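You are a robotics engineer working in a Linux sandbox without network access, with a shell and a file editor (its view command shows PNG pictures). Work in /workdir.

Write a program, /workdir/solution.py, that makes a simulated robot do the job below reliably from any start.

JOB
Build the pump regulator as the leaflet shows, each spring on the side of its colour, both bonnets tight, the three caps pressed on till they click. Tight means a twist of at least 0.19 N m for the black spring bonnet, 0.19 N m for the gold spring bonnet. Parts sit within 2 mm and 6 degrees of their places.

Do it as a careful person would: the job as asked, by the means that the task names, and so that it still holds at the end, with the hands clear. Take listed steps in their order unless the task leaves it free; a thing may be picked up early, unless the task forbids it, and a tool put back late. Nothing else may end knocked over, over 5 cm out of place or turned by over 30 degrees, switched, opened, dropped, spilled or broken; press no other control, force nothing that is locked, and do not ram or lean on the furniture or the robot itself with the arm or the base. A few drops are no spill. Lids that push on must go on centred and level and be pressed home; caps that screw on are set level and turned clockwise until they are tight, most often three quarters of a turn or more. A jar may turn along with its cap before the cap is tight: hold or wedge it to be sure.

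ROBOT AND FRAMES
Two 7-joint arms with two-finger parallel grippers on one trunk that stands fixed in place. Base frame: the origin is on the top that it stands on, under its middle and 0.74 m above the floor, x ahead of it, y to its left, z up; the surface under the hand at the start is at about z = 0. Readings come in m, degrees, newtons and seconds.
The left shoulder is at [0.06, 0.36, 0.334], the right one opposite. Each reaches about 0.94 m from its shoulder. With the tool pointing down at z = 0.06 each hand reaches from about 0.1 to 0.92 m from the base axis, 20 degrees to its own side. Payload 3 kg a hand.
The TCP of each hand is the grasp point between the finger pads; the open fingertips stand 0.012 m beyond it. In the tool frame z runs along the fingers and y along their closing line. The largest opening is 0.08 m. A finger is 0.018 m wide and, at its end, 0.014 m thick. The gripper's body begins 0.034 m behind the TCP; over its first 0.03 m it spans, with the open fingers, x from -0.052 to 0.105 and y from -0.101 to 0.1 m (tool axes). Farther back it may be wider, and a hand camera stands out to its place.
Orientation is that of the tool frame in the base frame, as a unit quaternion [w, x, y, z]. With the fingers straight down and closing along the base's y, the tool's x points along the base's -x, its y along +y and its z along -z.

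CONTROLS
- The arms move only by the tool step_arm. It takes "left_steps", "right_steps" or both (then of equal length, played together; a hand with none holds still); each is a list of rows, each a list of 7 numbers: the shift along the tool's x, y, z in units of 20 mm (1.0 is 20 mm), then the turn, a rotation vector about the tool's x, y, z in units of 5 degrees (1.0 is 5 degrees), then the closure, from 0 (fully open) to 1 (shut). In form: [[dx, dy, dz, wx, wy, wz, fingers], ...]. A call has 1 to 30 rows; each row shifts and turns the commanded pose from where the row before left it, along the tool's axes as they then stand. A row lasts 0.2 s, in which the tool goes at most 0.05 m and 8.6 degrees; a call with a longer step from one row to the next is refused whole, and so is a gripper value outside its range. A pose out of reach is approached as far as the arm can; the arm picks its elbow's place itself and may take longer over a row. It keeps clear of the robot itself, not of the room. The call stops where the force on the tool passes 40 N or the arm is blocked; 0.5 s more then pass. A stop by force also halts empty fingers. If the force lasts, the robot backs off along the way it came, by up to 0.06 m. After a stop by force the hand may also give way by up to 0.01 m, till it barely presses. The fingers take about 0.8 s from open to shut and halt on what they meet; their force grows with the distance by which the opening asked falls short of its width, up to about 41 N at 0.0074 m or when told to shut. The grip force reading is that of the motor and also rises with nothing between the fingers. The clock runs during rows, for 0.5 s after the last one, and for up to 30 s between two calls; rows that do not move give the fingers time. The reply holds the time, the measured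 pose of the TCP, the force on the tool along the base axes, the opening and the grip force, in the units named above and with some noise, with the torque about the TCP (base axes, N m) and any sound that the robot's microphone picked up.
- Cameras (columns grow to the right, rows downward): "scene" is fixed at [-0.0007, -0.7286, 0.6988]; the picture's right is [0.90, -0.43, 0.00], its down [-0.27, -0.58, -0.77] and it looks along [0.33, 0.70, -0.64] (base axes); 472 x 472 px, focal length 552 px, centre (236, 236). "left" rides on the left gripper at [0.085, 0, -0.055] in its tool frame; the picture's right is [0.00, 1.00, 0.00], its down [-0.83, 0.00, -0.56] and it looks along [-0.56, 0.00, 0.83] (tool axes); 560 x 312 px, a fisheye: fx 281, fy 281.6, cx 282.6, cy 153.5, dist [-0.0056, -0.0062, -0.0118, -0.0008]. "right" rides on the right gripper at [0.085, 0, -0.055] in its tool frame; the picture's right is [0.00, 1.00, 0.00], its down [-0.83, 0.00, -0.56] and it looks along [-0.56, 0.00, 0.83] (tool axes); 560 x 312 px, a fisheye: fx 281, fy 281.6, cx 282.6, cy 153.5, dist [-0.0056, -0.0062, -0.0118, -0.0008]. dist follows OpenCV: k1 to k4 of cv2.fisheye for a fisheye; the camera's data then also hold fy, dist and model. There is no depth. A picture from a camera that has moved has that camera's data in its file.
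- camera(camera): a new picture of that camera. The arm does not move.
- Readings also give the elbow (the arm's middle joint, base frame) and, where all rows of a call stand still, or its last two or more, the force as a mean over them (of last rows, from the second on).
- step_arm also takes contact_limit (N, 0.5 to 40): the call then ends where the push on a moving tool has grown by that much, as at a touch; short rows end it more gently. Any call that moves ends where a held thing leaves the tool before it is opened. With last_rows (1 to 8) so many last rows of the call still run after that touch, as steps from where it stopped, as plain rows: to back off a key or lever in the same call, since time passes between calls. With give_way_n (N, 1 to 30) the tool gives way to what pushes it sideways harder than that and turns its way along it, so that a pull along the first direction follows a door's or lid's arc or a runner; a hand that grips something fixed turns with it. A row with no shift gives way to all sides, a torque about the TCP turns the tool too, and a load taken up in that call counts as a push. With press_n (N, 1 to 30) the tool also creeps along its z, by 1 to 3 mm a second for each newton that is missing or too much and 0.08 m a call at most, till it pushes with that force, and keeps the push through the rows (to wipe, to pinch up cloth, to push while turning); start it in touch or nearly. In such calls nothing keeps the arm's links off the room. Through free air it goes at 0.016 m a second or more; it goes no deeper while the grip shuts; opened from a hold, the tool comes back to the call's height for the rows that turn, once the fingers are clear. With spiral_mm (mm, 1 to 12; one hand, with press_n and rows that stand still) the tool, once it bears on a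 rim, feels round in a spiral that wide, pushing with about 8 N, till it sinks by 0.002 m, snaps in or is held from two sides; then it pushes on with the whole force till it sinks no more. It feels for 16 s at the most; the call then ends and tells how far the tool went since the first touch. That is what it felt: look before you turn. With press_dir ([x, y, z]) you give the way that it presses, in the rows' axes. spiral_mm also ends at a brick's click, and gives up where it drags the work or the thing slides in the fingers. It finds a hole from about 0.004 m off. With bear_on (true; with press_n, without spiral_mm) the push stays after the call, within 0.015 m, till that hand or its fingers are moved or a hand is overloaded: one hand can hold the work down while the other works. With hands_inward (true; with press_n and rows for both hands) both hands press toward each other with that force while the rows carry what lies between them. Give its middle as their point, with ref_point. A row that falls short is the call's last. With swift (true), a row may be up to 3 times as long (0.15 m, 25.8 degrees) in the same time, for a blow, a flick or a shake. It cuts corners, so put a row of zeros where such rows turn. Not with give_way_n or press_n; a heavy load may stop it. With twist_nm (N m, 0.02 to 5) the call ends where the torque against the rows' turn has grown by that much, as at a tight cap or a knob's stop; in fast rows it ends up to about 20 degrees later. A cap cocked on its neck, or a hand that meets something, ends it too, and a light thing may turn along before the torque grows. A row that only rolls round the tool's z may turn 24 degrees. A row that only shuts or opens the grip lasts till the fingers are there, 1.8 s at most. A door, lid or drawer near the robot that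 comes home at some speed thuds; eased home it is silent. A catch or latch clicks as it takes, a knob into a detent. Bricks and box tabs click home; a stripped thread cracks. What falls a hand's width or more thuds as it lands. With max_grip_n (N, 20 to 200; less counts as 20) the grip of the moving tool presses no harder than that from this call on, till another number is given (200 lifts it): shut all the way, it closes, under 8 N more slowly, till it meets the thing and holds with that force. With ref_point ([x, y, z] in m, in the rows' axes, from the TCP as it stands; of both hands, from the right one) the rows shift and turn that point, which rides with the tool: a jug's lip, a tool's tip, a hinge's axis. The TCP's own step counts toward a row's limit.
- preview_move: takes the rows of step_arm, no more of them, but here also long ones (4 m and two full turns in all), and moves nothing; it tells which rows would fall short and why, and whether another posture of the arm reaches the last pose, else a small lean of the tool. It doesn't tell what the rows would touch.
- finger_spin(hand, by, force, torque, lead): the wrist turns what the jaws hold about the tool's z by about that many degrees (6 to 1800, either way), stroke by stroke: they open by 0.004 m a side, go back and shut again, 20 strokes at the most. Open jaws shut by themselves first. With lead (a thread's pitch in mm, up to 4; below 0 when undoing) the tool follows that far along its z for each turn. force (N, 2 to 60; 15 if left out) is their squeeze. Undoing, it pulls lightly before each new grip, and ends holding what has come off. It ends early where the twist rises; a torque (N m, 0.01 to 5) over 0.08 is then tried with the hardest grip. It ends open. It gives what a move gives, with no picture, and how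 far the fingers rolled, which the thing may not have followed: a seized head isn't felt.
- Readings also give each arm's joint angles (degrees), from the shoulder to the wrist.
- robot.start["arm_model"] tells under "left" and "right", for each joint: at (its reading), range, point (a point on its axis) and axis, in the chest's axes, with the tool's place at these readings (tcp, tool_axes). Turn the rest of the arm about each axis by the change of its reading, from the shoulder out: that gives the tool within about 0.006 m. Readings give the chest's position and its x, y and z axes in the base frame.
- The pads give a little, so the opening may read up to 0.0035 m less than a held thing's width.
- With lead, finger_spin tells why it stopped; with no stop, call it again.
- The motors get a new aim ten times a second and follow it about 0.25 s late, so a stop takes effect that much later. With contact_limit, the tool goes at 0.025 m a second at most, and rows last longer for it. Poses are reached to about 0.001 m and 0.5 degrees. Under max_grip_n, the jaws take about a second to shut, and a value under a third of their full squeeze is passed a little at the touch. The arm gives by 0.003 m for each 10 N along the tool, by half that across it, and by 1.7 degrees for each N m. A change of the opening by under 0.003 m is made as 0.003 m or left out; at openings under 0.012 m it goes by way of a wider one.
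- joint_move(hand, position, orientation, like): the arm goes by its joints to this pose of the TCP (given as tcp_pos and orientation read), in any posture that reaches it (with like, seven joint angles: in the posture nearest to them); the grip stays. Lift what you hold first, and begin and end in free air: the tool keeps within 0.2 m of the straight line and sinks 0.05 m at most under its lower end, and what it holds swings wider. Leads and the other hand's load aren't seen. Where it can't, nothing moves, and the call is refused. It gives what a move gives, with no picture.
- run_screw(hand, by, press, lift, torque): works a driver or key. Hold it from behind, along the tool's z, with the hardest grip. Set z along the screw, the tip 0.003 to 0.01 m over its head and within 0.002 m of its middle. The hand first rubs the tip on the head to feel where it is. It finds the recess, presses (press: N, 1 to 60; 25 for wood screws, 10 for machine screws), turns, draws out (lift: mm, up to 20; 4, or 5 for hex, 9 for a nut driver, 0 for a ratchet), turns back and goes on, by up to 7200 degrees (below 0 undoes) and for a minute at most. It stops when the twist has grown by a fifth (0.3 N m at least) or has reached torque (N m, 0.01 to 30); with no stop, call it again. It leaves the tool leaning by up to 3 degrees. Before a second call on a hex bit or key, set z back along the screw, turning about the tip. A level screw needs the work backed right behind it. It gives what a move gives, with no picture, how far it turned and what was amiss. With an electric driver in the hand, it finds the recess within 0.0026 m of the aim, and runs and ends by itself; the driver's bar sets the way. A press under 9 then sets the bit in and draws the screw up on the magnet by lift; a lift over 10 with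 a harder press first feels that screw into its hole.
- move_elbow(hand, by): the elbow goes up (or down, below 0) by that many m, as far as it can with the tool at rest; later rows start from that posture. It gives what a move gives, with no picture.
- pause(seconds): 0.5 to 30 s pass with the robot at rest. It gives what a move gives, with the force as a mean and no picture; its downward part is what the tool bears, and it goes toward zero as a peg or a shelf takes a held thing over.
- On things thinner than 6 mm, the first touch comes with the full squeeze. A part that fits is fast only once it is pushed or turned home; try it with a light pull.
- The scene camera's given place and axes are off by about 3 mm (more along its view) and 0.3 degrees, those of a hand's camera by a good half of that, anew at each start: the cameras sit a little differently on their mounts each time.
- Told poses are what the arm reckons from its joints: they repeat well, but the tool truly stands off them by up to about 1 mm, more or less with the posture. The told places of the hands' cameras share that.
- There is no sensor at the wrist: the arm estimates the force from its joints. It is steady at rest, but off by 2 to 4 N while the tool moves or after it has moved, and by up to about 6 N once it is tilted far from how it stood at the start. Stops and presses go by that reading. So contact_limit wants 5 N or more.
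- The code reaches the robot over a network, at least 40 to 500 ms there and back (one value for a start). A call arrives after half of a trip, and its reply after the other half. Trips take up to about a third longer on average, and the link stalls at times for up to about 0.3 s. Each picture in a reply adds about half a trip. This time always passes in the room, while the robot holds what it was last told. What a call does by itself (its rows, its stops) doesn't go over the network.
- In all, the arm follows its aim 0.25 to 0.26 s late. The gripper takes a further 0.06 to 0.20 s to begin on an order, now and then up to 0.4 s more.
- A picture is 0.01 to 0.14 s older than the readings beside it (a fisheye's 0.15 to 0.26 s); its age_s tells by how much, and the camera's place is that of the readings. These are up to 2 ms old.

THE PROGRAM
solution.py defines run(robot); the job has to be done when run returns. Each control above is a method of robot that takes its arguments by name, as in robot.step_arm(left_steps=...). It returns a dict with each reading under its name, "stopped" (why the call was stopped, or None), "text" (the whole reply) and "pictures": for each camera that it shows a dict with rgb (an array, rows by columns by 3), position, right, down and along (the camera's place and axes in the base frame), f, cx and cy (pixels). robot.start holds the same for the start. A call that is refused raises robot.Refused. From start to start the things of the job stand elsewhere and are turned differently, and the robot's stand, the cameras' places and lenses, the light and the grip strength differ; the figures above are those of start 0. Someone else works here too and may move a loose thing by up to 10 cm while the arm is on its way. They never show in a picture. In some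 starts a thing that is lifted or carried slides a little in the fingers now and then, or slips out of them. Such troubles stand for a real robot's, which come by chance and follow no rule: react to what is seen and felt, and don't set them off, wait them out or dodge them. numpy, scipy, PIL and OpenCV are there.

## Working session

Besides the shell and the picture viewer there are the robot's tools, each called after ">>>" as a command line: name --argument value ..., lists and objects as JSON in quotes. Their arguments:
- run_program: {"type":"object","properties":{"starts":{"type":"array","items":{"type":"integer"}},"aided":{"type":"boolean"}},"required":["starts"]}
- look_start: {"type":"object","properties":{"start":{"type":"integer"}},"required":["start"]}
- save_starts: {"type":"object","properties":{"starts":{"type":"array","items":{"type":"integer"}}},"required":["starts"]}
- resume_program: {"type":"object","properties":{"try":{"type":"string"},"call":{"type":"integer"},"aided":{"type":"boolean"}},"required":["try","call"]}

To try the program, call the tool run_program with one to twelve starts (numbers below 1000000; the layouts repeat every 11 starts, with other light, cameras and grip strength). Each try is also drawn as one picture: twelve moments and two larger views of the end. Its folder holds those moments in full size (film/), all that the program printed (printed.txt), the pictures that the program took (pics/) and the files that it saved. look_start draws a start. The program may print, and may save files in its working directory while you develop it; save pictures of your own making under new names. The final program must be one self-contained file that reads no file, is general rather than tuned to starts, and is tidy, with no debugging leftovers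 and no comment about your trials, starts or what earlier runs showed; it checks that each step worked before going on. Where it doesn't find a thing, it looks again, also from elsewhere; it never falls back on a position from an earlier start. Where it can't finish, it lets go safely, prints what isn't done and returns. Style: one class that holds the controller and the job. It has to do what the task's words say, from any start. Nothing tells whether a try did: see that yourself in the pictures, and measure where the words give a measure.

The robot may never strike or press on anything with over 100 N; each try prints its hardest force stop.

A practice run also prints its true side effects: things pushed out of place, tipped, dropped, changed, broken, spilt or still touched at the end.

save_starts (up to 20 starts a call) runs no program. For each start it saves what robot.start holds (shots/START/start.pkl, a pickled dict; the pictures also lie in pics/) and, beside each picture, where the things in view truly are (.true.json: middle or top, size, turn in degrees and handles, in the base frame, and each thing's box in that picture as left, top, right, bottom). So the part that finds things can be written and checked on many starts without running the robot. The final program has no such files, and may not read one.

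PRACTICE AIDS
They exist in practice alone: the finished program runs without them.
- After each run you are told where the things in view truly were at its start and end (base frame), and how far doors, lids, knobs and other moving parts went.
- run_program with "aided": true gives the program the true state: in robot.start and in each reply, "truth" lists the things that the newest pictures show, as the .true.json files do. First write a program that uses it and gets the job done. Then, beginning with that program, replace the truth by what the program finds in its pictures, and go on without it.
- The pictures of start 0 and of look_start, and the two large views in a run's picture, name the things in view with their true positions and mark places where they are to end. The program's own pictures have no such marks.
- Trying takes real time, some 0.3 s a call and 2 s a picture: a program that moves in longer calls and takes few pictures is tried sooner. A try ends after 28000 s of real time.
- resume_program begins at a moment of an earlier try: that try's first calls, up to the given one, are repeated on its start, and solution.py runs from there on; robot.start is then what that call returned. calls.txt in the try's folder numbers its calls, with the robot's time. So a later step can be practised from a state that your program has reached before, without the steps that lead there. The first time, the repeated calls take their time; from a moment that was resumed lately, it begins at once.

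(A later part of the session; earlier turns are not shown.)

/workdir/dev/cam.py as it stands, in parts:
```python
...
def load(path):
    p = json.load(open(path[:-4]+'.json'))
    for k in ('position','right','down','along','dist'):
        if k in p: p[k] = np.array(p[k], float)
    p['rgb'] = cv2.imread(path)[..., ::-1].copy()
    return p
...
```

```bash
cd /workdir && cat src/proto.py src/exp2.py; cat dev/cam.py dev/pm.py dev/fake.py
```

```text
    # prototype with truth
    def snap(self, hand, tag=''):
        r = self.robot.camera(camera=hand)
        self.note(r)
        self.n = getattr(self, 'n', 0) + 1
        import pickle
        pickle.dump(dict(pic=r['pictures'][hand], truth=r['truth'], now={k: v for k, v in self.now.items() if k not in ('pictures', 'truth', 'text')}, hand=hand, tag=tag), open('s%03d_%s.pkl' % (self.n, tag.replace(' ', '_')), 'wb'))
        return r

    def note(self, r):
        for t in r['truth']:
            c = np.array(t['centre'])
            if t['name'] in PARTS:
                axis = UP.copy() if t['tilt'] < 20 else -UP if t['tilt'] > 160 else -self.heading(t['yaw'])
                foot = c - axis * self.length(t['name']) / 2
                if t['tilt'] < 20: foot[2] = t['foot_top_z'][0]
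                same = [x for x in self.things if x['kind'] == t['name']]
                if len(same) < (2 if t['name'] in ('spring seat', 'spring guide') else 1) and not any(np.linalg.norm(x['foot'] - foot) < 0.02 for x in same) and not (self.held and self.held['kind'] == t['name']):
                    self.things.append(dict(kind=t['name'], foot=foot, axis=axis))
                elif same:
                    x = min(same, key=lambda x: np.linalg.norm(x['foot'] - foot))
                    if np.linalg.norm(x['foot'] - foot) < 0.11 and not (self.held and self.held['kind'] == t['name']): x.update(foot=foot, axis=axis) if not 20 < t['tilt'] < 160 else x.update(foot=c - x['axis'] * 0.042)
            elif 'carrier' in t['name']:
                if not any(np.linalg.norm(x['centre'][:2] - c[:2]) < 0.02 for x in self.carriers):
                    self.carriers.append(dict(centre=c * [1, 1, 0], yaw=t['yaw']))
                if 'right' in t['name']: self.body = dict(centre=np.array([0.32, c[1] - 0.24, 0]), yaw=0.0)
            elif 'leaflet' in t['name']:
                yaw = t['yaw'] + 90
                self.leaflet = dict(centre=c * [1, 1, 0] - self.heading(yaw) * 0.0965, yaw=yaw)
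        self.truth = r['truth']

    def tell(self, kind):
        for t in self.truth:
            if t['name'] == kind: log('      truth', t['name'], t['centre'], 'tilt', t['tilt'], 'yaw', t['yaw'], t['foot_top_z'])

    def state(self, hand, tag):
        log('  ', tag, self.pose(hand)[0], 'F', self.force(hand), 'T', self.now[hand + '_torque'], 'w', self.opening(hand), self.now[hand + '_grasp_force'], self.now['stopped'], 't', self.now['t'])

    def survey(self):
        self.note(self.robot.start)
        order = sorted(SIDE, key=lambda h: -abs(self.pose(h)[0][1]))
        for hand in order:
            p = self.pose(hand)[0]
            self.play(hand, self.rows(hand, [(np.array([p[0], p[1], 0.36]), self.frame(0.0)), (np.array([0.45, SIDE[hand] * 0.45, 0.36]), self.frame(0.0))], 0.045))
            self.park(hand)
        for hand in order:
            self.use(hand)
            s = SIDE[hand]
            for x, y, yaw in ((.39, .42, 0), (.36, .12, 0), (.34, .12, -175), (.4, .42, -175)):
                self.travel(hand, np.array([x, s * y, .27]), self.frame(s * yaw))
                self.snap(hand, 'survey')

    def pick(self, thing):
        while True:
            was = thing['foot'].copy()
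            found = self.choose(self.grasp_options(thing), self.relief(thing))
            if not found: raise Failed('no grasp ' + thing['kind'])
            hand, point, axes, opening = found
            self.closure[hand] = 1 - opening / 0.08
            self.travel(hand, point + 0.06 * UP, axes)
            self.snap(hand, 'hover ' + thing['kind'])
            if np.linalg.norm(thing['foot'] - was) > 0.002: log('MOVED'); continue
            self.move(hand, point + 0.028 * UP, axes); self.settle(hand, point + 0.028 * UP, axes)
            self.snap(hand, 'near ' + thing['kind'])
            if np.linalg.norm(thing['foot'] - was) > 0.002: log('MOVED'); continue
            break
        self.move(hand, point, axes, 0.005, contact_limit=8); self.state(hand, 'down')
        if self.now['stopped']: raise Failed('touch')
        self.snap(hand, 'at ' + thing['kind'])
        self.set_jaws(hand, 0.0); self.state(hand, 'shut')
        at, tool = self.pose(hand)
        self.things.remove(thing) if False else None
        self.things = [t for t in self.things if t is not thing]
        self.held = dict(kind=thing['kind'], foot=tool.T @ (thing['foot'] - at) * [1, 0, 1], axis=tool.T @ thing['axis'])
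        self.move(hand, point + 0.04 * UP, axes, 0.01); self.state(hand, 'lifted')
        self.snap(hand, 'held ' + thing['kind']); self.tell(thing['kind'])
        return hand

    def stage(self, hand):
        held = self.held
        _, point, axes, opening = self.choose(self.resting_options(hand), self.relief(), (hand,), 0.03)
        self.travel(hand, point + 0.03 * UP, axes)
        self.settle(hand, point + 0.01 * UP, axes)
        self.snap(hand, 'stage ' + held['kind']); self.tell(held['kind'])
        self.move(hand, point - 0.004 * UP, axes, 0.002, contact_limit=5); self.state(hand, 'set down'); log(point)
        self.set_jaws(hand, opening)
        at, tool = self.pose(hand)
        thing = dict(kind=held['kind'], foot=(at + tool @ held['foot']), axis=tool @ held['axis'])
        self.things.append(thing); self.held = None
        self.move(hand, at + 0.05 * UP, axes, 0.01)
        self.snap(hand, 'staged ' + held['kind']); self.tell(held['kind'])
        return thing

    def fetch(self, kind):
        thing = [t for t in self.things if t['kind'] == kind and t['foot'][2] < 0.03 and not t.get('done')][0]
        while True:
            hand = self.pick(thing)
            if self.held['axis'][2] < (-0.998 if 'bonnet' in kind else -0.5): return hand
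            thing = self.stage(hand)

    def insert(self, hand, side, rim, depth, press=10, off=(0, 0, 0)):
        kind = self.held['kind']
        tilts, askew = self.holding_tilt(90)
        axes = self.frame(0.0, tilts[np.argmin(askew)])
        target = self.port(side) + rim * UP - axes @ self.held['foot'] + off
        self.travel(hand, target + 0.025 * UP, axes)
        self.settle(hand, target + 0.025 * UP, axes)
        self.snap(hand, 'over ' + kind); self.tell(kind)
        self.move(hand, target + 0.005 * UP, axes, 0.005); self.settle(hand, target + 0.005 * UP, axes)
        self.snap(hand, 'close ' + kind)
        log('  target', target)
        self.move(hand, target - depth * UP, axes, 0.002, contact_limit=5); self.state(hand, 'descend')
        sunk = target[2] - self.pose(hand)[0][2]
        log('  sunk', round(sunk * 1000, 1))
        if self.now['stopped'] and sunk < 0.003:
            self.play(hand, self.still(hand, 2), press_n=press, spiral_mm=3, press_dir=(axes.T @ -UP).tolist()); self.state(hand, 'spiral'); self.say()
            log('  sunk', round((target[2] - self.pose(hand)[0][2]) * 1000, 1))
        self.snap(hand, 'in ' + kind); self.tell(kind)

    def say(self):
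        log('   SAY', [l for l in self.now['text'].split('\n') if not l.startswith(('left_', 'right_', 'chest', 't:', 'truth', 'left j', 'right j'))][:4])

    def release(self, hand):
        kind = self.held['kind']
        at, tool = self.pose(hand)
        self.things.append(dict(kind=kind, foot=at + tool @ self.held['foot'], axis=UP.copy(), done=True)); self.held = None
        self.set_jaws(hand, self.opening(hand) + 0.012); self.state(hand, 'open')
        self.move(hand, at + 0.04 * UP, tool, 0.01)
        self.snap(hand, 'after ' + kind); self.tell(kind)

    def run(self):
        self.survey()
        for kind, side, rim, depth in (('damping jet', 0, 0.068, 0.008), ('jet cap', 0, 0.068, 0.010), ('pressure spool', 1, 0.078, 0.032), ('flow spool', -1, 0.078, 0.032),
                ('spring seat', 1, 0.088, 0.011), ('spring seat', -1, 0.088, 0.011), ('red regulator spring', 1, 0.093, 0.008), ('green regulator spring', -1, 0.093, 0.008),
                ('spring guide', 1, 0.123, 0.014), ('spring guide', -1, 0.123, 0.014), ('black spring bonnet', 1, 0.132, 0.066), ('gold spring bonnet', -1, 0.132, 0.066),
                ('red tamper cap', 1, 0.152, 0.014), ('green tamper cap', -1, 0.152, 0.014)):
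            log('=====', kind)
            hand = self.fetch(kind)
            self.insert(hand, side, rim, depth)
            if 'cap' in kind:
                for f in (15, 30):
                    self.play(hand, self.still(hand, 8), press_n=f); self.state(hand, 'press'); self.say()
            if 'bonnet' in kind:
                for k in range(4):
                    self.now = self.robot.finger_spin(hand=hand, by=360, force=30, torque=0.3, lead=1.5)
                    self.state(hand, 'spin'); self.say()
                    self.snap(hand, 'spun ' + kind); self.tell(kind)
            self.release(hand)
        self.park(hand)
        self.snap('scene')


np.set_printoptions(precision=4, suppress=True)
OWN = {}
LOG = open('log.txt', 'w')
def log(*a):
    print(*a, file=LOG, flush=True)


def run(robot):
    Assembler(robot).run()

def run(robot):
    import pickle, glob
    now = robot.start
    log(list(now))
    robot.start = {**pickle.load(open('/workdir/shots/10/start.pkl', 'rb')), **now}
    a = Assembler(robot)
    a.active = 'right' if abs(a.pose('right')[0][1]) < 0.5 else 'left'
    a.closure[a.active] = 1 - a.opening(a.active) / 0.08
    for f in sorted(glob.glob('/workdir/runs/014_start10/s00[1-8]*.pkl')): a.note(pickle.load(open(f, 'rb')))
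    a.things = [t for t in a.things if 'bonnet' in t['kind'] or 'tamper' in t['kind']]
    for side in (1, -1): a.things.append(dict(kind='spring guide', foot=a.port(side) + 0.111 * UP, axis=UP, done=True))
    for kind, side, rim, depth in (('black spring bonnet', 1, 0.132, 0.066), ('gold spring bonnet', -1, 0.132, 0.066),
                ('red tamper cap', 1, 0.152, 0.014), ('green tamper cap', -1, 0.152, 0.014)):
        log('=====', kind)
        thing = [t for t in a.things if t['kind'] == kind][0]
        hand = a.pick(thing)
        if 'bonnet' in kind:
            thing = a.stage(hand)
            if thing['axis'][2] < 0.9:
                thing = a.stage(a.pick(thing))
            hand = a.pick(thing)
            if a.held['axis'][2] > -0.99 or a.opening(hand) < 0.02: return
        a.insert(hand, side, rim, depth)
        if 'cap' in kind:
            for f in (10, 20, 30):
                a.play(hand, a.still(hand, 8), press_n=f); a.state(hand, 'press'); a.say()
        if 'bonnet' in kind:
            for k in range(3):
                a.now = robot.finger_spin(hand=hand, by=360, force=30, torque=0.3, lead=1.5)
                a.state(hand, 'spin'); a.say()
                a.snap(hand, 'spun ' + kind); a.tell(kind)
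        a.release(hand)
import json, cv2, numpy as np
def load(path):
    p = json.load(open(path[:-4]+'.json'))
    for k in ('position','right','down','along','dist'):
        if k in p: p[k] = np.array(p[k], float)
    p['rgb'] = cv2.imread(path)[..., ::-1].copy()
    return p
def project(pic, X):
    c = (X - pic['position']) @ np.stack([pic['right'], pic['down'], pic['along']], 1)
    if 'dist' not in pic: return c[..., :2]/c[..., 2:]*pic['f'] + [pic['cx'], pic['cy']]
    r = np.hypot(c[..., 0], c[..., 1]) + 1e-12
    t = np.arctan2(r, c[..., 2]); k = pic['dist']
    d = t*(1 + k[0]*t**2 + k[1]*t**4 + k[2]*t**6 + k[3]*t**8)/r
    return np.stack([c[..., 0]*d*pic['f'] + pic['cx'], c[..., 1]*d*pic['fy'] + pic['cy']], -1)
def plane(pic, o, u, v, ur, vr, ppm=10, grid=5):
    us = np.arange(ur[0], ur[1], 1/ppm); vs = np.arange(vr[1], vr[0], -1/ppm)
    X = np.array(o) + us[None, :, None]*np.array(u)/1000 + vs[:, None, None]*np.array(v)/1000
    m = project(pic, X).astype(np.float32)
    im = cv2.remap(pic['rgb'], m[..., 0], m[..., 1], cv2.INTER_CUBIC)[..., ::-1].copy()
    ov = im.copy()
    for a in range(int(np.ceil(ur[0]/grid))*grid, ur[1], grid):
        x = int(round((a-ur[0])*ppm)); cv2.line(ov, (x, 0), (x, im.shape[0]), (255, 255, 0), 1)
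        if a % (2*grid) == 0: cv2.putText(im, str(a), (x+1, 12), 0, .4, (0, 0, 0), 1); cv2.putText(ov, str(a), (x+1, 12), 0, .4, (0, 0, 0), 1)
    for a in range(int(np.ceil(vr[0]/grid))*grid, vr[1], grid):
        y = int(round((vr[1]-a)*ppm)); cv2.line(ov, (0, y), (im.shape[1], y), (255, 255, 0), 1)
        if a % (2*grid) == 0: cv2.putText(im, str(a), (1, y-1), 0, .4, (0, 0, 0), 1); cv2.putText(ov, str(a), (1, y-1), 0, .4, (0, 0, 0), 1)
    return cv2.addWeighted(im, .75, ov, .25, 0)
def side(pic, xy, ur=(-20, 20), vr=(-8, 60), ppm=10, z=0):
    d = np.array([xy[0], xy[1], 0]) - pic['position']; d[2] = 0; d /= np.linalg.norm(d)
    return plane(pic, [xy[0], xy[1], z], [d[1], -d[0], 0], [0, 0, 1], ur, vr, ppm)
import cv2,numpy as np,glob,sys,os,pickle
# usage: pm.py cols scale crop(0/1) dir numbers...
cols=int(sys.argv[1]); sc=float(sys.argv[2]); crop=int(sys.argv[3]); d=sys.argv[4]
ims=[]
for n in sys.argv[5:]:
    f=glob.glob(f'{d}/s{int(n):03d}_*.pkl')[0]; p=pickle.load(open(f,'rb'))
    im=np.asarray(p['pic']['rgb'])[...,::-1]
    if p['hand']!='scene': im=cv2.rotate(im,cv2.ROTATE_180)
    if crop: im=im[:260,150:410]
    im=cv2.resize(im,None,fx=sc,fy=sc,interpolation=cv2.INTER_CUBIC)
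    cv2.putText(im,os.path.basename(f)[:-4][:26],(4,im.shape[0]-6),0,0.45,(255,0,255),1)
    ims.append(im)
H=max(i.shape[0] for i in ims); W=max(i.shape[1] for i in ims)
out=np.zeros(((len(ims)+cols-1)//cols*H,cols*W,3),np.uint8)
for k,im in enumerate(ims): out[k//cols*H:k//cols*H+im.shape[0],k%cols*W:k%cols*W+im.shape[1]]=im
cv2.imwrite('/tmp/a.png',out)
import pickle, json, sys, os, numpy as np, time
sys.path.insert(0,'/workdir')
os.chdir('/tmp')
import solution as S
os.chdir('/workdir')
class Fake:
    def __init__(s,n): s.start=pickle.load(open(f'/workdir/shots/{n}/start.pkl','rb'))
def world(L):
    a=S.Assembler(Fake(L)); s=[k for k in range(14,25) if k%11==L][0]
    a.note({'truth':json.load(open(f'/workdir/runs/009_start{s}/truth.json'))})
    return a
```

```bash
cd /workdir && ls runs/009_start14 runs/009_start14/pics runs/012_start0 | head -80; python3 -c "
import json
t=json.load(open('runs/009_start14/truth.json'))
for x in t: print(x)
" | cut -c1-330; cat runs/009_start14/pics/001*.json | head -50; cat dev/survey_script.py
```

```text
runs/009_start14:
calls.txt
film
film.png
pics
printed.txt
solution.py
truth.json

runs/009_start14/pics:
000_left.json
000_left.png
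000_right.json
000_right.png
000_scene.json
000_scene.png
005_right.json
005_right.png
008_right.json
008_right.png
010_right.json
010_right.png
013_right.json
013_right.png
015_right.json
015_right.png
019_left.json
019_left.png
022_left.json
022_left.png
024_left.json
024_left.png
027_left.json
027_left.png
029_left.json
029_left.png

runs/012_start0:
calls.txt
film
film.png
log.txt
pics
printed.txt
s001_survey.pkl
s002_survey.pkl
s003_survey.pkl
s004_survey.pkl
s005_survey.pkl
s006_survey.pkl
s007_survey.pkl
s008_survey.pkl
solution.py
{'name': 'pressure spool', 'centre': [0.259, -0.068, 0.033], 'size': [0.012, 0.012, 0.053], 'yaw': -85.0, 'tilt': 0, 'foot_top_z': [0.006, 0.059]}
{'name': 'spring seat', 'centre': [0.228, 0.122, 0.008], 'size': [0.021, 0.021, 0.015], 'yaw': -83.0, 'tilt': 0, 'foot_top_z': [0.0, 0.015]}
{'name': 'red regulator spring', 'centre': [0.41, -0.045, 0.018], 'size': [0.02, 0.02, 0.036], 'yaw': 111.0, 'tilt': 0, 'foot_top_z': [0.0, 0.036]}
{'name': 'spring guide', 'centre': [0.323, -0.289, 0.011], 'size': [0.021, 0.021, 0.021], 'yaw': 54.0, 'tilt': 0, 'foot_top_z': [0.0, 0.021]}
{'name': 'flow spool', 'centre': [0.296, 0.258, 0.027], 'size': [0.015, 0.015, 0.053], 'yaw': 115.0, 'tilt': 0, 'foot_top_z': [0.0, 0.053]}
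{'name': 'spring seat', 'centre': [0.202, -0.202, 0.008], 'size': [0.021, 0.021, 0.015], 'yaw': -116.0, 'tilt': 0, 'foot_top_z': [0.0, 0.015]}
{'name': 'green regulator spring', 'centre': [0.176, 0.069, 0.018], 'size': [0.02, 0.02, 0.036], 'yaw': -104.0, 'tilt': 0, 'foot_top_z': [0.0, 0.036]}
{'name': 'spring guide', 'centre': [0.478, 0.278, 0.011], 'size': [0.021, 0.021, 0.021], 'yaw': 43.0, 'tilt': 0, 'foot_top_z': [0.0, 0.021]}
{'name': 'damping jet', 'centre': [0.155, 0.019, 0.009], 'size': [0.013, 0.013, 0.018], 'yaw': -60.0, 'tilt': 0, 'foot_top_z': [0.0, 0.018]}
{'name': 'black spring bonnet', 'centre': [0.401, -0.235, 0.017], 'size': [0.035, 0.035, 0.084], 'yaw': -135.0, 'tilt': 89, 'foot_top_z': [-0.001, 0.036]}
{'name': 'red tamper cap', 'centre': [0.368, 0.312, 0.009], 'size': [0.021, 0.021, 0.018], 'yaw': 65.0, 'tilt': 0, 'foot_top_z': [0.0, 0.018]}
{'name': 'gold spring bonnet', 'centre': [0.094, 0.179, 0.019], 'size': [0.039, 0.039, 0.084], 'yaw': -101.0, 'tilt': 89, 'foot_top_z': [-0.001, 0.04]}
{'name': 'green tamper cap', 'centre': [0.195, -0.09, 0.009], 'size': [0.025, 0.025, 0.018], 'yaw': 111.0, 'tilt': 0, 'foot_top_z': [0.0, 0.018]}
{'name': 'jet cap', 'centre': [0.118, 0.008, 0.012], 'size': [0.024, 0.024, 0.023], 'yaw': 10.0, 'tilt': 0, 'foot_top_z': [0.0, 0.023]}
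{'name': 'regulator leaflet', 'centre': [0.56, 0.029, 0.133], 'size': [0.42, 0.193, 0.265], 'yaw': -91.0, 'tilt': 0, 'foot_top_z': [0.0, 0.265]}
{'name': 'left spool carrier', 'centre': [0.263, -0.118, 0.009], 'size': [0.15, 0.04, 0.018], 'yaw': -85.0, 'tilt': 0, 'foot_top_z': [0.0, 0.018]}
{'name': 'valve coil', 'centre': [0.364, -0.76, 0.022], 'size': [0.036, 0.063, 0.044], 'yaw': -90.0, 'tilt': 0, 'foot_top_z': [0.0, 0.044]}
{'name': 'right spool carrier', 'centre': [0.23, 0.37, 0.009], 'size': [0.15, 0.04, 0.018], 'yaw': -90.0, 'tilt': 0, 'foot_top_z': [0.0, 0.018]}
import time
import numpy as np
from scipy.spatial.transform import Rotation as Rot
np.set_printoptions(precision=4, suppress=True)
DOWN = np.diag([-1.0, 1.0, -1.0])
def rz(d): return Rot.from_euler('z', d, degrees=True).as_matrix()
def ry(d): return Rot.from_euler('y', d, degrees=True).as_matrix()
def rx(d): return Rot.from_euler('x', d, degrees=True).as_matrix()
class B:
    def __init__(s, robot):
        s.r = robot; s.last = robot.start
        s.g = {h: float(np.clip(1 - s.last[h+'_grip_width']/0.08, 0, 1)) for h in ('left', 'right')}
    def pose(s, h):
        q = s.last[h+'_orientation']
        return np.array(s.last[h+'_tcp_pos']), Rot.from_quat([q[1], q[2], q[3], q[0]]).as_matrix()
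    def rows(s, h, p1, R1, step=0.04, turn=8.0, g=None):
        p0, R0 = s.pose(h)
        w = Rot.from_matrix(R0.T @ R1).as_rotvec()
        n = max(1, int(np.ceil(max(np.linalg.norm(p1-p0)/step, np.degrees(np.linalg.norm(w))/turn))))
        out = []
        for i in range(n):
            R = R0 @ Rot.from_rotvec(w*i/n).as_matrix()
            out.append(list(R.T @ (p1-p0)/n/0.02) + list(np.degrees(w)/n/5) + [s.g[h] if g is None else g])
        return [[float(v) for v in r] for r in out]
    def go(s, h, p1, R1=None, step=0.04, turn=8.0, g=None, **kw):
        if R1 is None: R1 = s.pose(h)[1]
        if g is not None: s.g[h] = g
        rows = s.rows(h, np.array(p1, float), R1, step, turn)
        for i in range(0, len(rows), 30):
            t = time.time()
            s.last = s.r.step_arm(**{h+'_steps': rows[i:i+30]}, **kw)
        p, R = s.pose(h)
        print('go', h, np.array(p1), 'err', (p-p1)*1000, round(np.degrees(Rot.from_matrix(R.T@R1).magnitude()), 2), 'F', s.last[h+'_contact_force'], 'w', s.last[h+'_grip_width'], s.last['stopped'], list(s.last.get('pictures', {})), 't', s.last['t'])
        return s.last
import json
def run(robot):
    b = B(robot)
    T = {}
    def note(r):
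        for t in r['truth']: T[(t['name'], tuple(t['centre']))] = t
    note(robot.start)
    def path(h, pts):
        rows = []
        p0, R0 = b.pose(h)
        for x, y, z, yaw in pts:
            p1, R1 = np.array([x, y, z]), rz(yaw) @ DOWN
            w = Rot.from_matrix(R0.T @ R1).as_rotvec()
            n = max(1, int(np.ceil(max(np.linalg.norm(p1-p0)/0.048, np.degrees(np.linalg.norm(w))/8.4))))
            for i in range(n):
                R = R0 @ Rot.from_rotvec(w*i/n).as_matrix()
                rows.append([float(v) for v in list(R.T @ (p1-p0)/n/0.02) + list(np.degrees(w)/n/5) + [0]])
            p0, R0 = p1, R1
        for i in range(0, len(rows), 30):
            b.last = robot.step_arm(**{h+'_steps': rows[i:i+30]})
        if 0: print(h, pts[-1], (b.pose(h)[0]-p0)*1000, b.last[h+'_joint angles'], b.last['stopped'], b.last['t'])
    first = 'left' if abs(b.pose('left')[0][1]) > abs(b.pose('right')[0][1]) else 'right'
    order = [first, 'right' if first == 'left' else 'left']
    for h in order:
        s = 1 if h == 'left' else -1
        p = b.pose(h)[0]
        path(h, [(p[0], p[1], 0.36, 0), (0.45, s*0.45, 0.36, 0), (0.25, s*0.76, 0.38, 0)])
    ys = []
    for h in order:
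        s = 1 if h == 'left' else -1
        for k, pts in enumerate(([(0.39, s*0.55, 0.3, 0), (0.39, s*0.42, 0.27, 0)], [(0.36, s*0.12, 0.27, 0)], [(0.26, s*0.1, 0.27, -s*90)], [(0.34, s*0.12, 0.27, -s*179)], [(0.40, s*0.42, 0.27, -s*179)])):
            path(h, pts); r = robot.camera(camera=h); note(r)
        path(h, [(0.4, s*0.55, 0.33, -s*90), (0.25, s*0.76, 0.38, 0)] ) if h == order[0] else None
        if h == order[0]: continue
    import cv2
    json.dump(list(T.values()), open('truth.json', 'w'))cat: 'runs/009_start14/pics/001*.json': No such file or directory
```

View /workdir/start0/pics/000_scene.png

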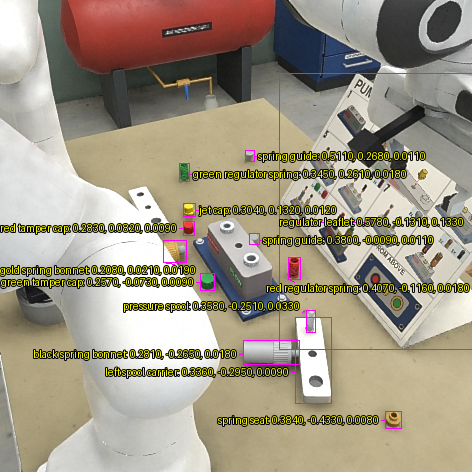

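```bash
cd /workdir && cat > dev/sv.py <<'EOF'
import cv2, numpy as np, glob, sys
d=sys.argv[1]
fs=[f for f in sorted(glob.glob(d+'/pics/*.png')) if '/000_' not in f]
ims=[cv2.imread(f) for f in fs]
cols=3
H,W=ims[0].shape[:2]
out=np.zeros(((len(ims)+cols-1)//cols*H,cols*W,3),np.uint8)
for k,im in enumerate(ims): out[k//cols*H:k//cols*H+H,k%cols*W:k%cols*W+W]=im
cv2.imwrite('/tmp/a.png',out)
EOF
python3 dev/sv.py runs/009_start14; cat runs/009_start14/pics/005_right.json
```

```text
{"position": [0.3049, -0.4201, 0.326], "right": [0.0007, 1.0, 0.0], "down": [0.8277, -0.0006, 0.5612], "along": [0.5612, -0.0004, -0.8277], "f": 281.0, "cx": 282.6, "cy": 153.5, "fy": 281.6, "dist": [-0.0056, -0.0062, -0.0118, -0.0008], "model": "fisheye", "age_s": 0.217}
```

View /tmp/a.png

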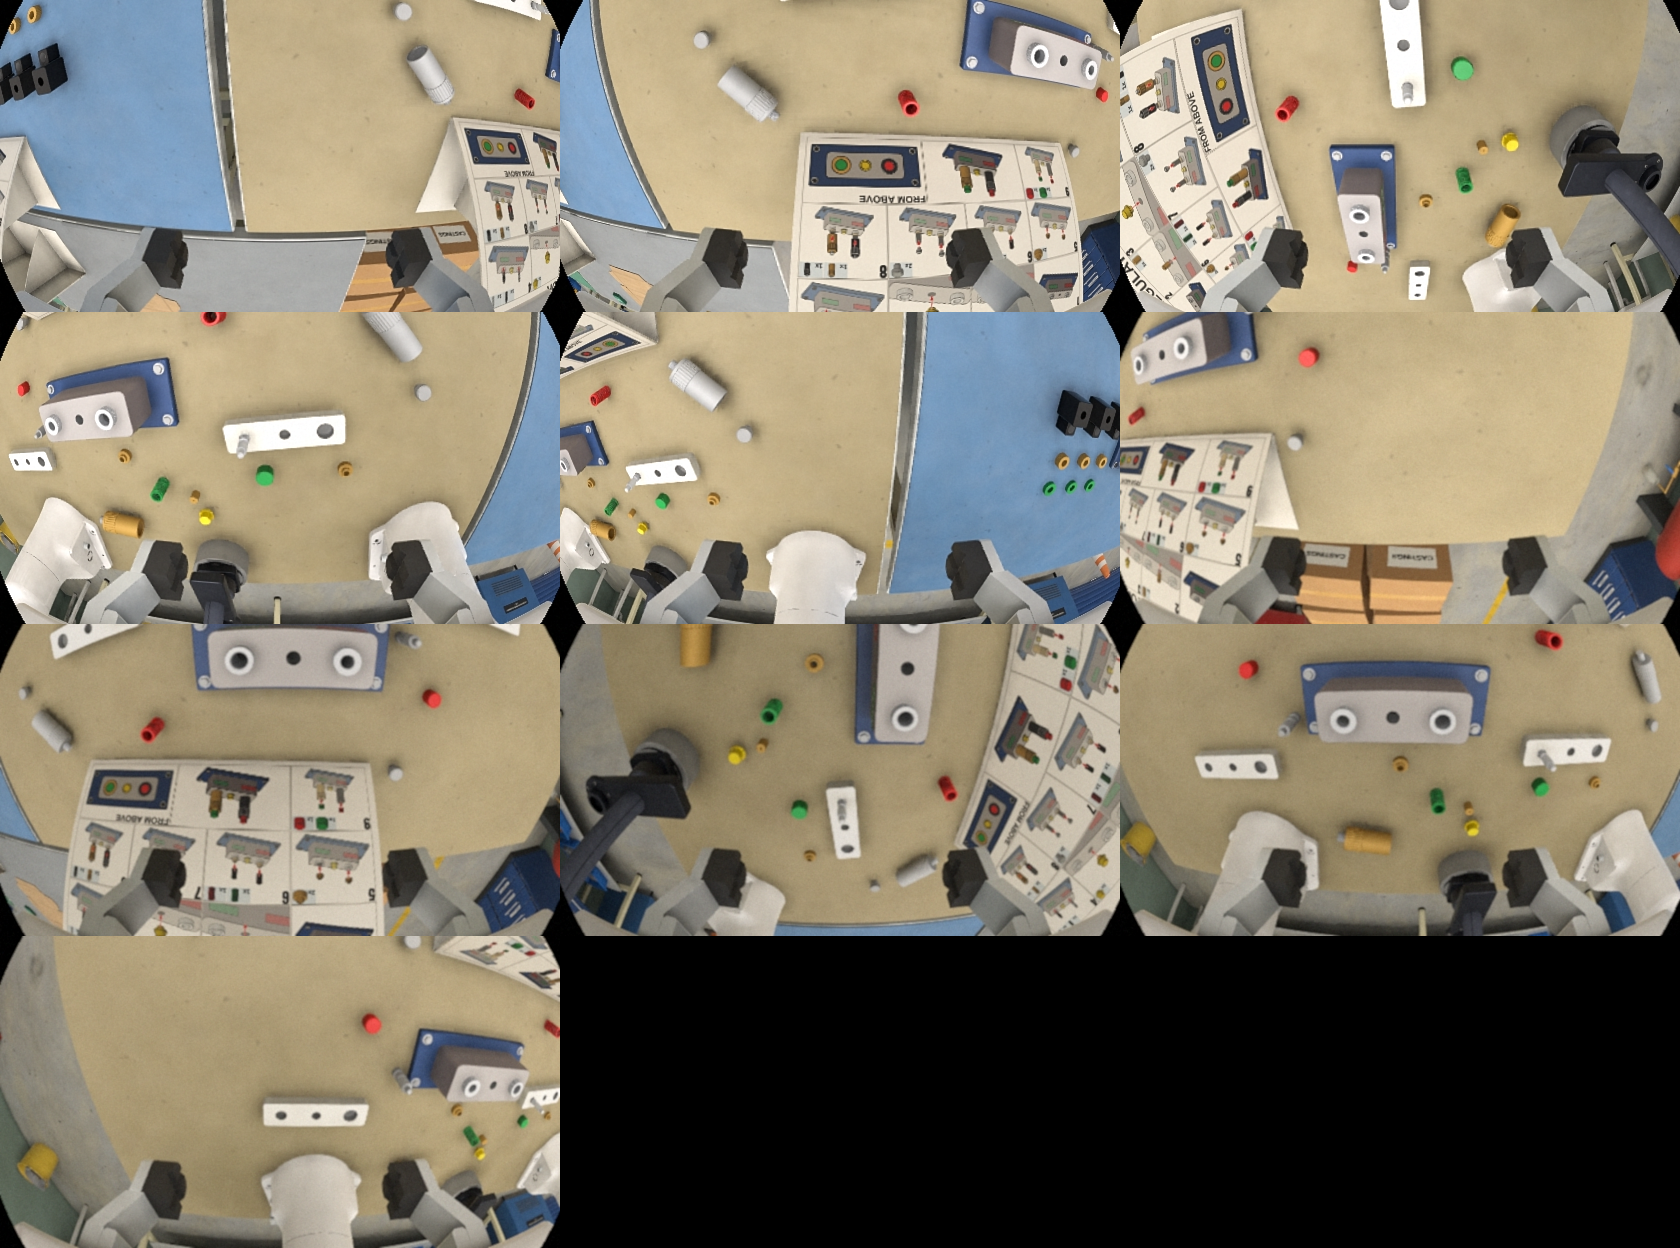

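```bash
cd /workdir && ls runs/014_start10 | grep pkl | head -100 | tr '\n' ' '; echo; ls runs/016_start10 | grep pkl | tr '\n' ' '; python3 dev/pm.py 4 0.8 0 runs/014_start10 9 10 11 12 13 14 15 16 17 18 19 20 21 22 23 24
```

```text
s001_survey.pkl s002_survey.pkl s003_survey.pkl s004_survey.pkl s005_survey.pkl s006_survey.pkl s007_survey.pkl s008_survey.pkl s009_hover_damping_jet.pkl s010_near_damping_jet.pkl s011_at_damping_jet.pkl s012_held_damping_jet.pkl s013_over_damping_jet.pkl s014_close_damping_jet.pkl s015_in_damping_jet.pkl s016_after_damping_jet.pkl s017_hover_jet_cap.pkl s018_near_jet_cap.pkl s019_at_jet_cap.pkl s020_held_jet_cap.pkl s021_over_jet_cap.pkl s022_close_jet_cap.pkl s023_in_jet_cap.pkl s024_after_jet_cap.pkl s025_hover_pressure_spool.pkl s026_near_pressure_spool.pkl s027_at_pressure_spool.pkl s028_held_pressure_spool.pkl s029_over_pressure_spool.pkl s030_close_pressure_spool.pkl s031_in_pressure_spool.pkl s032_after_pressure_spool.pkl s033_hover_flow_spool.pkl s034_near_flow_spool.pkl s035_at_flow_spool.pkl s036_held_flow_spool.pkl s037_over_flow_spool.pkl s038_close_flow_spool.pkl s039_in_flow_spool.pkl s040_after_flow_spool.pkl s041_hover_spring_seat.pkl s042_near_spring_seat.pkl s043_at_spring_seat.pkl s044_held_spring_seat.pkl s045_over_spring_seat.pkl s046_close_spring_seat.pkl s047_in_spring_seat.pkl s048_after_spring_seat.pkl s049_hover_spring_seat.pkl s050_near_spring_seat.pkl s051_at_spring_seat.pkl s052_held_spring_seat.pkl s053_over_spring_seat.pkl s054_close_spring_seat.pkl s055_in_spring_seat.pkl s056_after_spring_seat.pkl s057_hover_red_regulator_spring.pkl s058_near_red_regulator_spring.pkl s059_at_red_regulator_spring.pkl s060_held_red_regulator_spring.pkl s061_over_red_regulator_spring.pkl s062_close_red_regulator_spring.pkl s063_in_red_regulator_spring.pkl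 s064_after_red_regulator_spring.pkl s065_hover_green_regulator_spring.pkl s066_near_green_regulator_spring.pkl s067_at_green_regulator_spring.pkl s068_held_green_regulator_spring.pkl s069_over_green_regulator_spring.pkl s070_close_green_regulator_spring.pkl s071_in_green_regulator_spring.pkl s072_after_green_regulator_spring.pkl s073_hover_spring_guide.pkl s074_near_spring_guide.pkl s075_at_spring_guide.pkl s076_held_spring_guide.pkl s077_over_spring_guide.pkl s078_close_spring_guide.pkl s079_in_spring_guide.pkl s080_after_spring_guide.pkl s081_hover_spring_guide.pkl s082_near_spring_guide.pkl s083_at_spring_guide.pkl s084_held_spring_guide.pkl s085_over_spring_guide.pkl s086_close_spring_guide.pkl s087_in_spring_guide.pkl s088_after_spring_guide.pkl s089_hover_black_spring_bonnet.pkl s090_near_black_spring_bonnet.pkl s091_at_black_spring_bonnet.pkl s092_held_black_spring_bonnet.pkl s093_stage_black_spring_bonnet.pkl s094_staged_black_spring_bonnet.pkl s095_hover_black_spring_bonnet.pkl s096_near_black_spring_bonnet.pkl s097_at_black_spring_bonnet.pkl s098_held_black_spring_bonnet.pkl s099_stage_black_spring_bonnet.pkl s100_staged_black_spring_bonnet.pkl 
s001_hover_black_spring_bonnet.pkl s002_near_black_spring_bonnet.pkl s003_at_black_spring_bonnet.pkl s004_held_black_spring_bonnet.pkl s005_stage_black_spring_bonnet.pkl s006_staged_black_spring_bonnet.pkl s007_hover_black_spring_bonnet.pkl s008_near_black_spring_bonnet.pkl s009_at_black_spring_bonnet.pkl s010_held_black_spring_bonnet.pkl s011_stage_black_spring_bonnet.pkl s012_staged_black_spring_bonnet.pkl s013_hover_black_spring_bonnet.pkl s014_near_black_spring_bonnet.pkl s015_at_black_spring_bonnet.pkl s016_held_black_spring_bonnet.pkl s017_over_black_spring_bonnet.pkl s018_close_black_spring_bonnet.pkl s019_in_black_spring_bonnet.pkl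 s020_spun_black_spring_bonnet.pkl s021_spun_black_spring_bonnet.pkl s022_spun_black_spring_bonnet.pkl s023_after_black_spring_bonnet.pkl s024_hover_gold_spring_bonnet.pkl s025_near_gold_spring_bonnet.pkl s026_at_gold_spring_bonnet.pkl s027_held_gold_spring_bonnet.pkl s028_stage_gold_spring_bonnet.pkl s029_staged_gold_spring_bonnet.pkl s030_hover_gold_spring_bonnet.pkl s031_near_gold_spring_bonnet.pkl s032_at_gold_spring_bonnet.pkl s033_held_gold_spring_bonnet.pkl s034_over_gold_spring_bonnet.pkl s035_close_gold_spring_bonnet.pkl s036_in_gold_spring_bonnet.pkl s037_spun_gold_spring_bonnet.pkl s038_spun_gold_spring_bonnet.pkl s039_spun_gold_spring_bonnet.pkl s040_after_gold_spring_bonnet.pkl s041_hover_red_tamper_cap.pkl s042_near_red_tamper_cap.pkl s043_at_red_tamper_cap.pkl s044_held_red_tamper_cap.pkl s045_over_red_tamper_cap.pkl s046_close_red_tamper_cap.pkl s047_in_red_tamper_cap.pkl s048_after_red_tamper_cap.pkl s049_hover_green_tamper_cap.pkl s050_near_green_tamper_cap.pkl s051_at_green_tamper_cap.pkl s052_held_green_tamper_cap.pkl s053_over_green_tamper_cap.pkl s054_close_green_tamper_cap.pkl s055_in_green_tamper_cap.pkl s056_after_green_tamper_cap.pkl 
```

View /tmp/a.png

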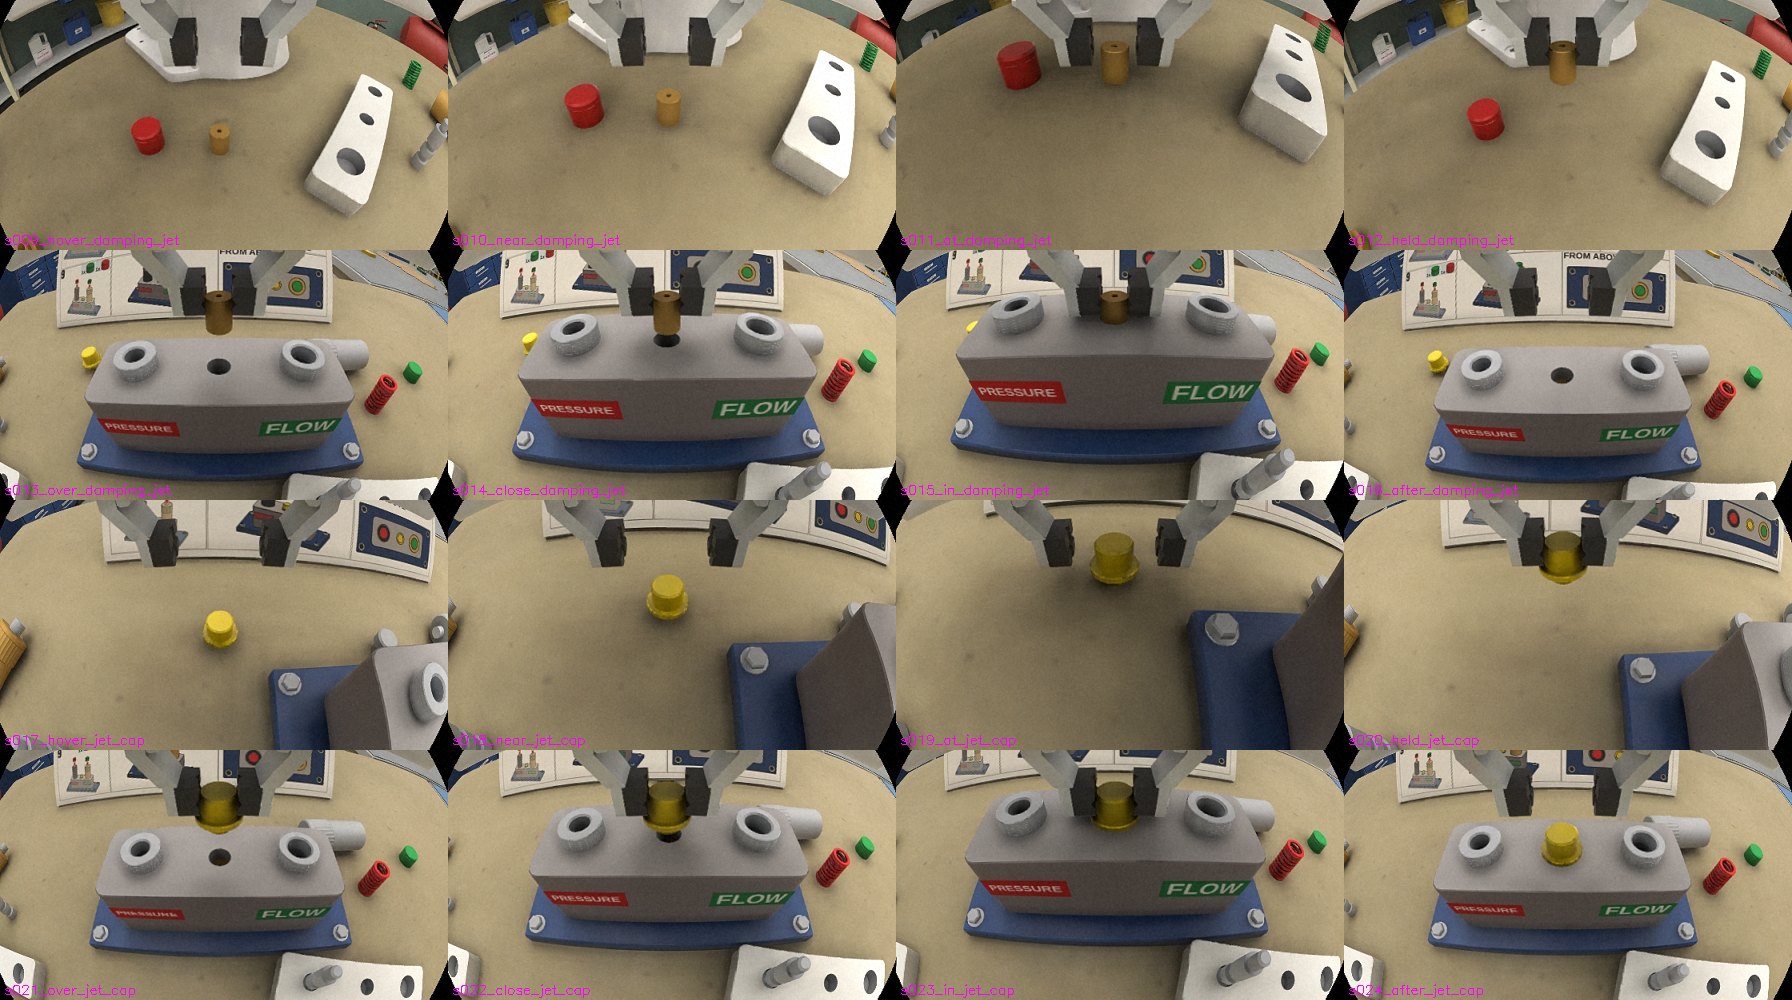

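```bash
cd /workdir && python3 dev/pm.py 8 0.9 1 runs/014_start10 $(seq 25 48) $(seq 57 64) $(seq 73 80)
```

```text
(no output)
```

View /tmp/a.png

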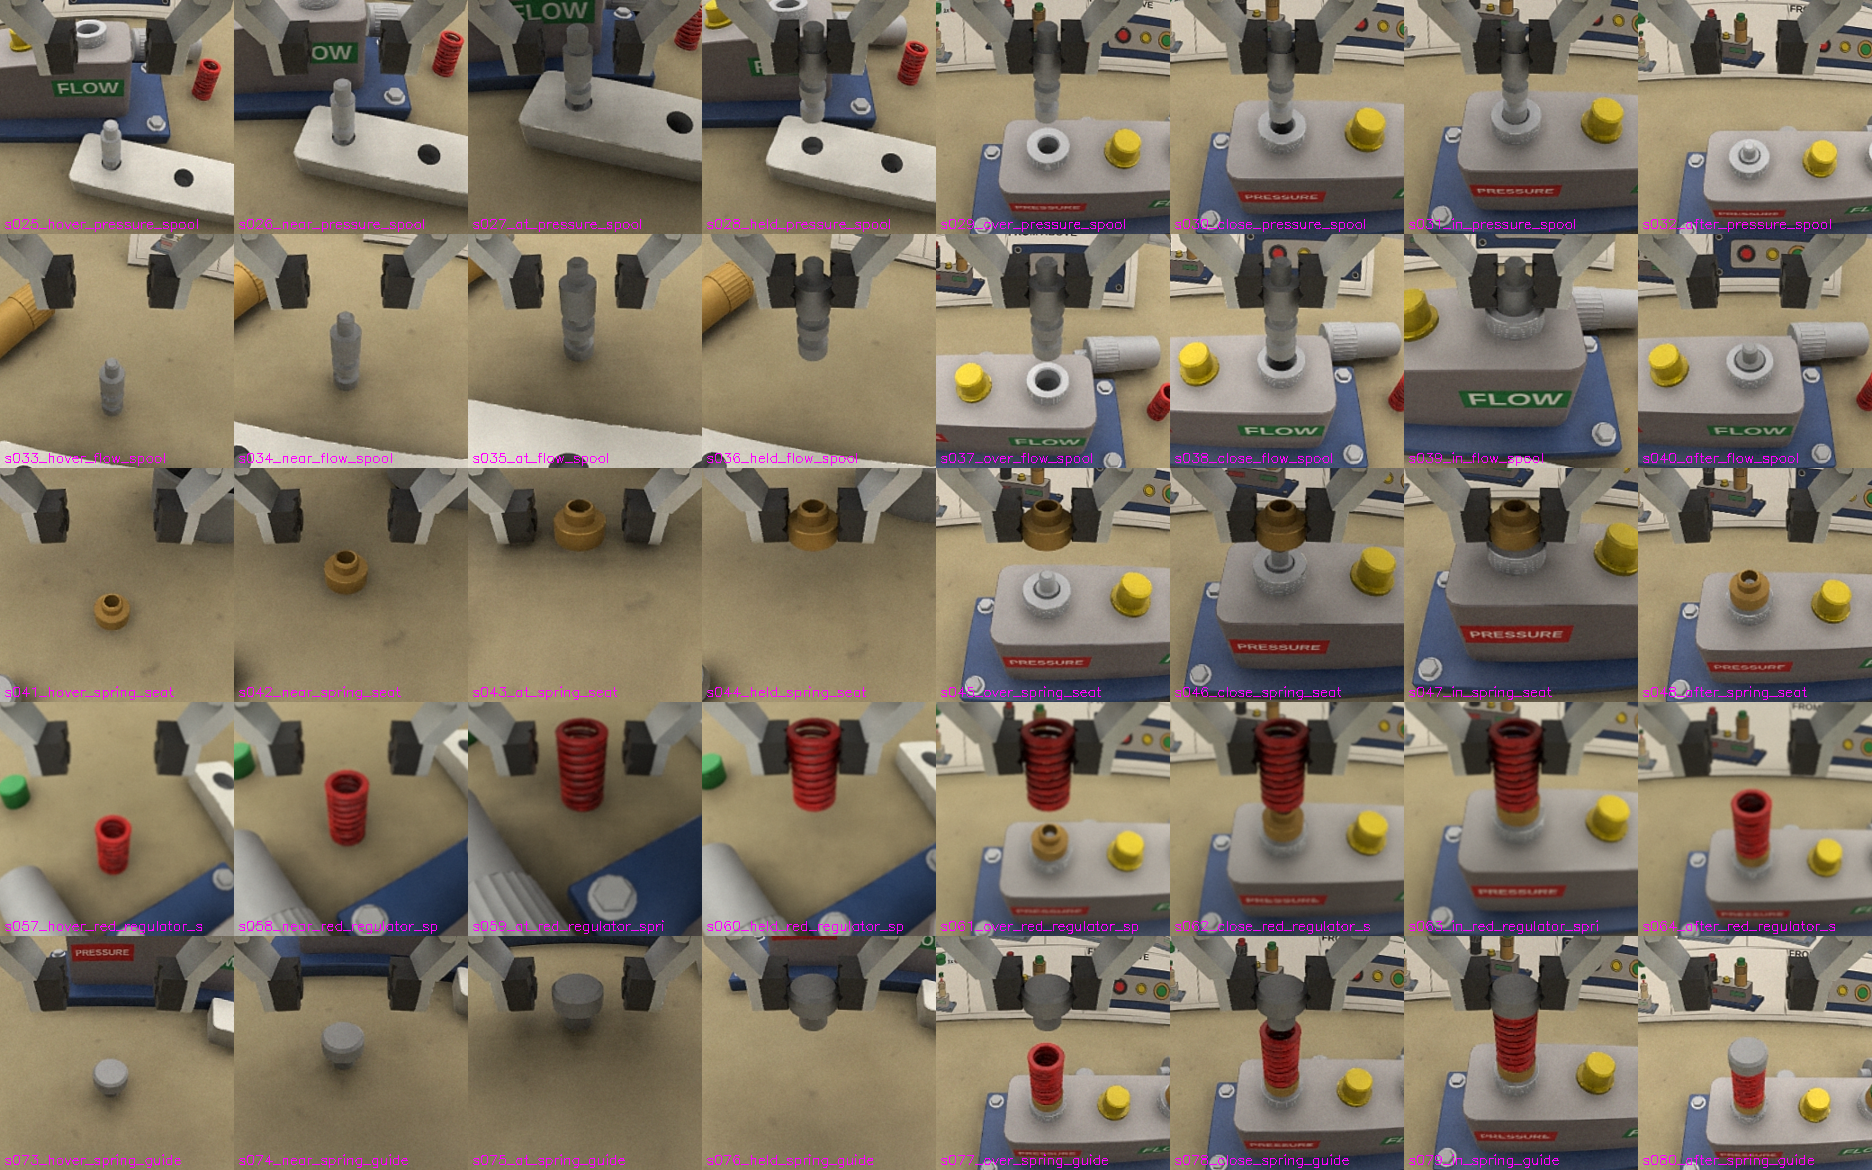

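```bash
cd /workdir && python3 dev/pm.py 8 0.9 1 runs/016_start10 $(seq 1 20) 23 $(seq 24 36) 40 $(seq 44 48); cp /tmp/a.png /tmp/b.png
```

```text
(no output)
```

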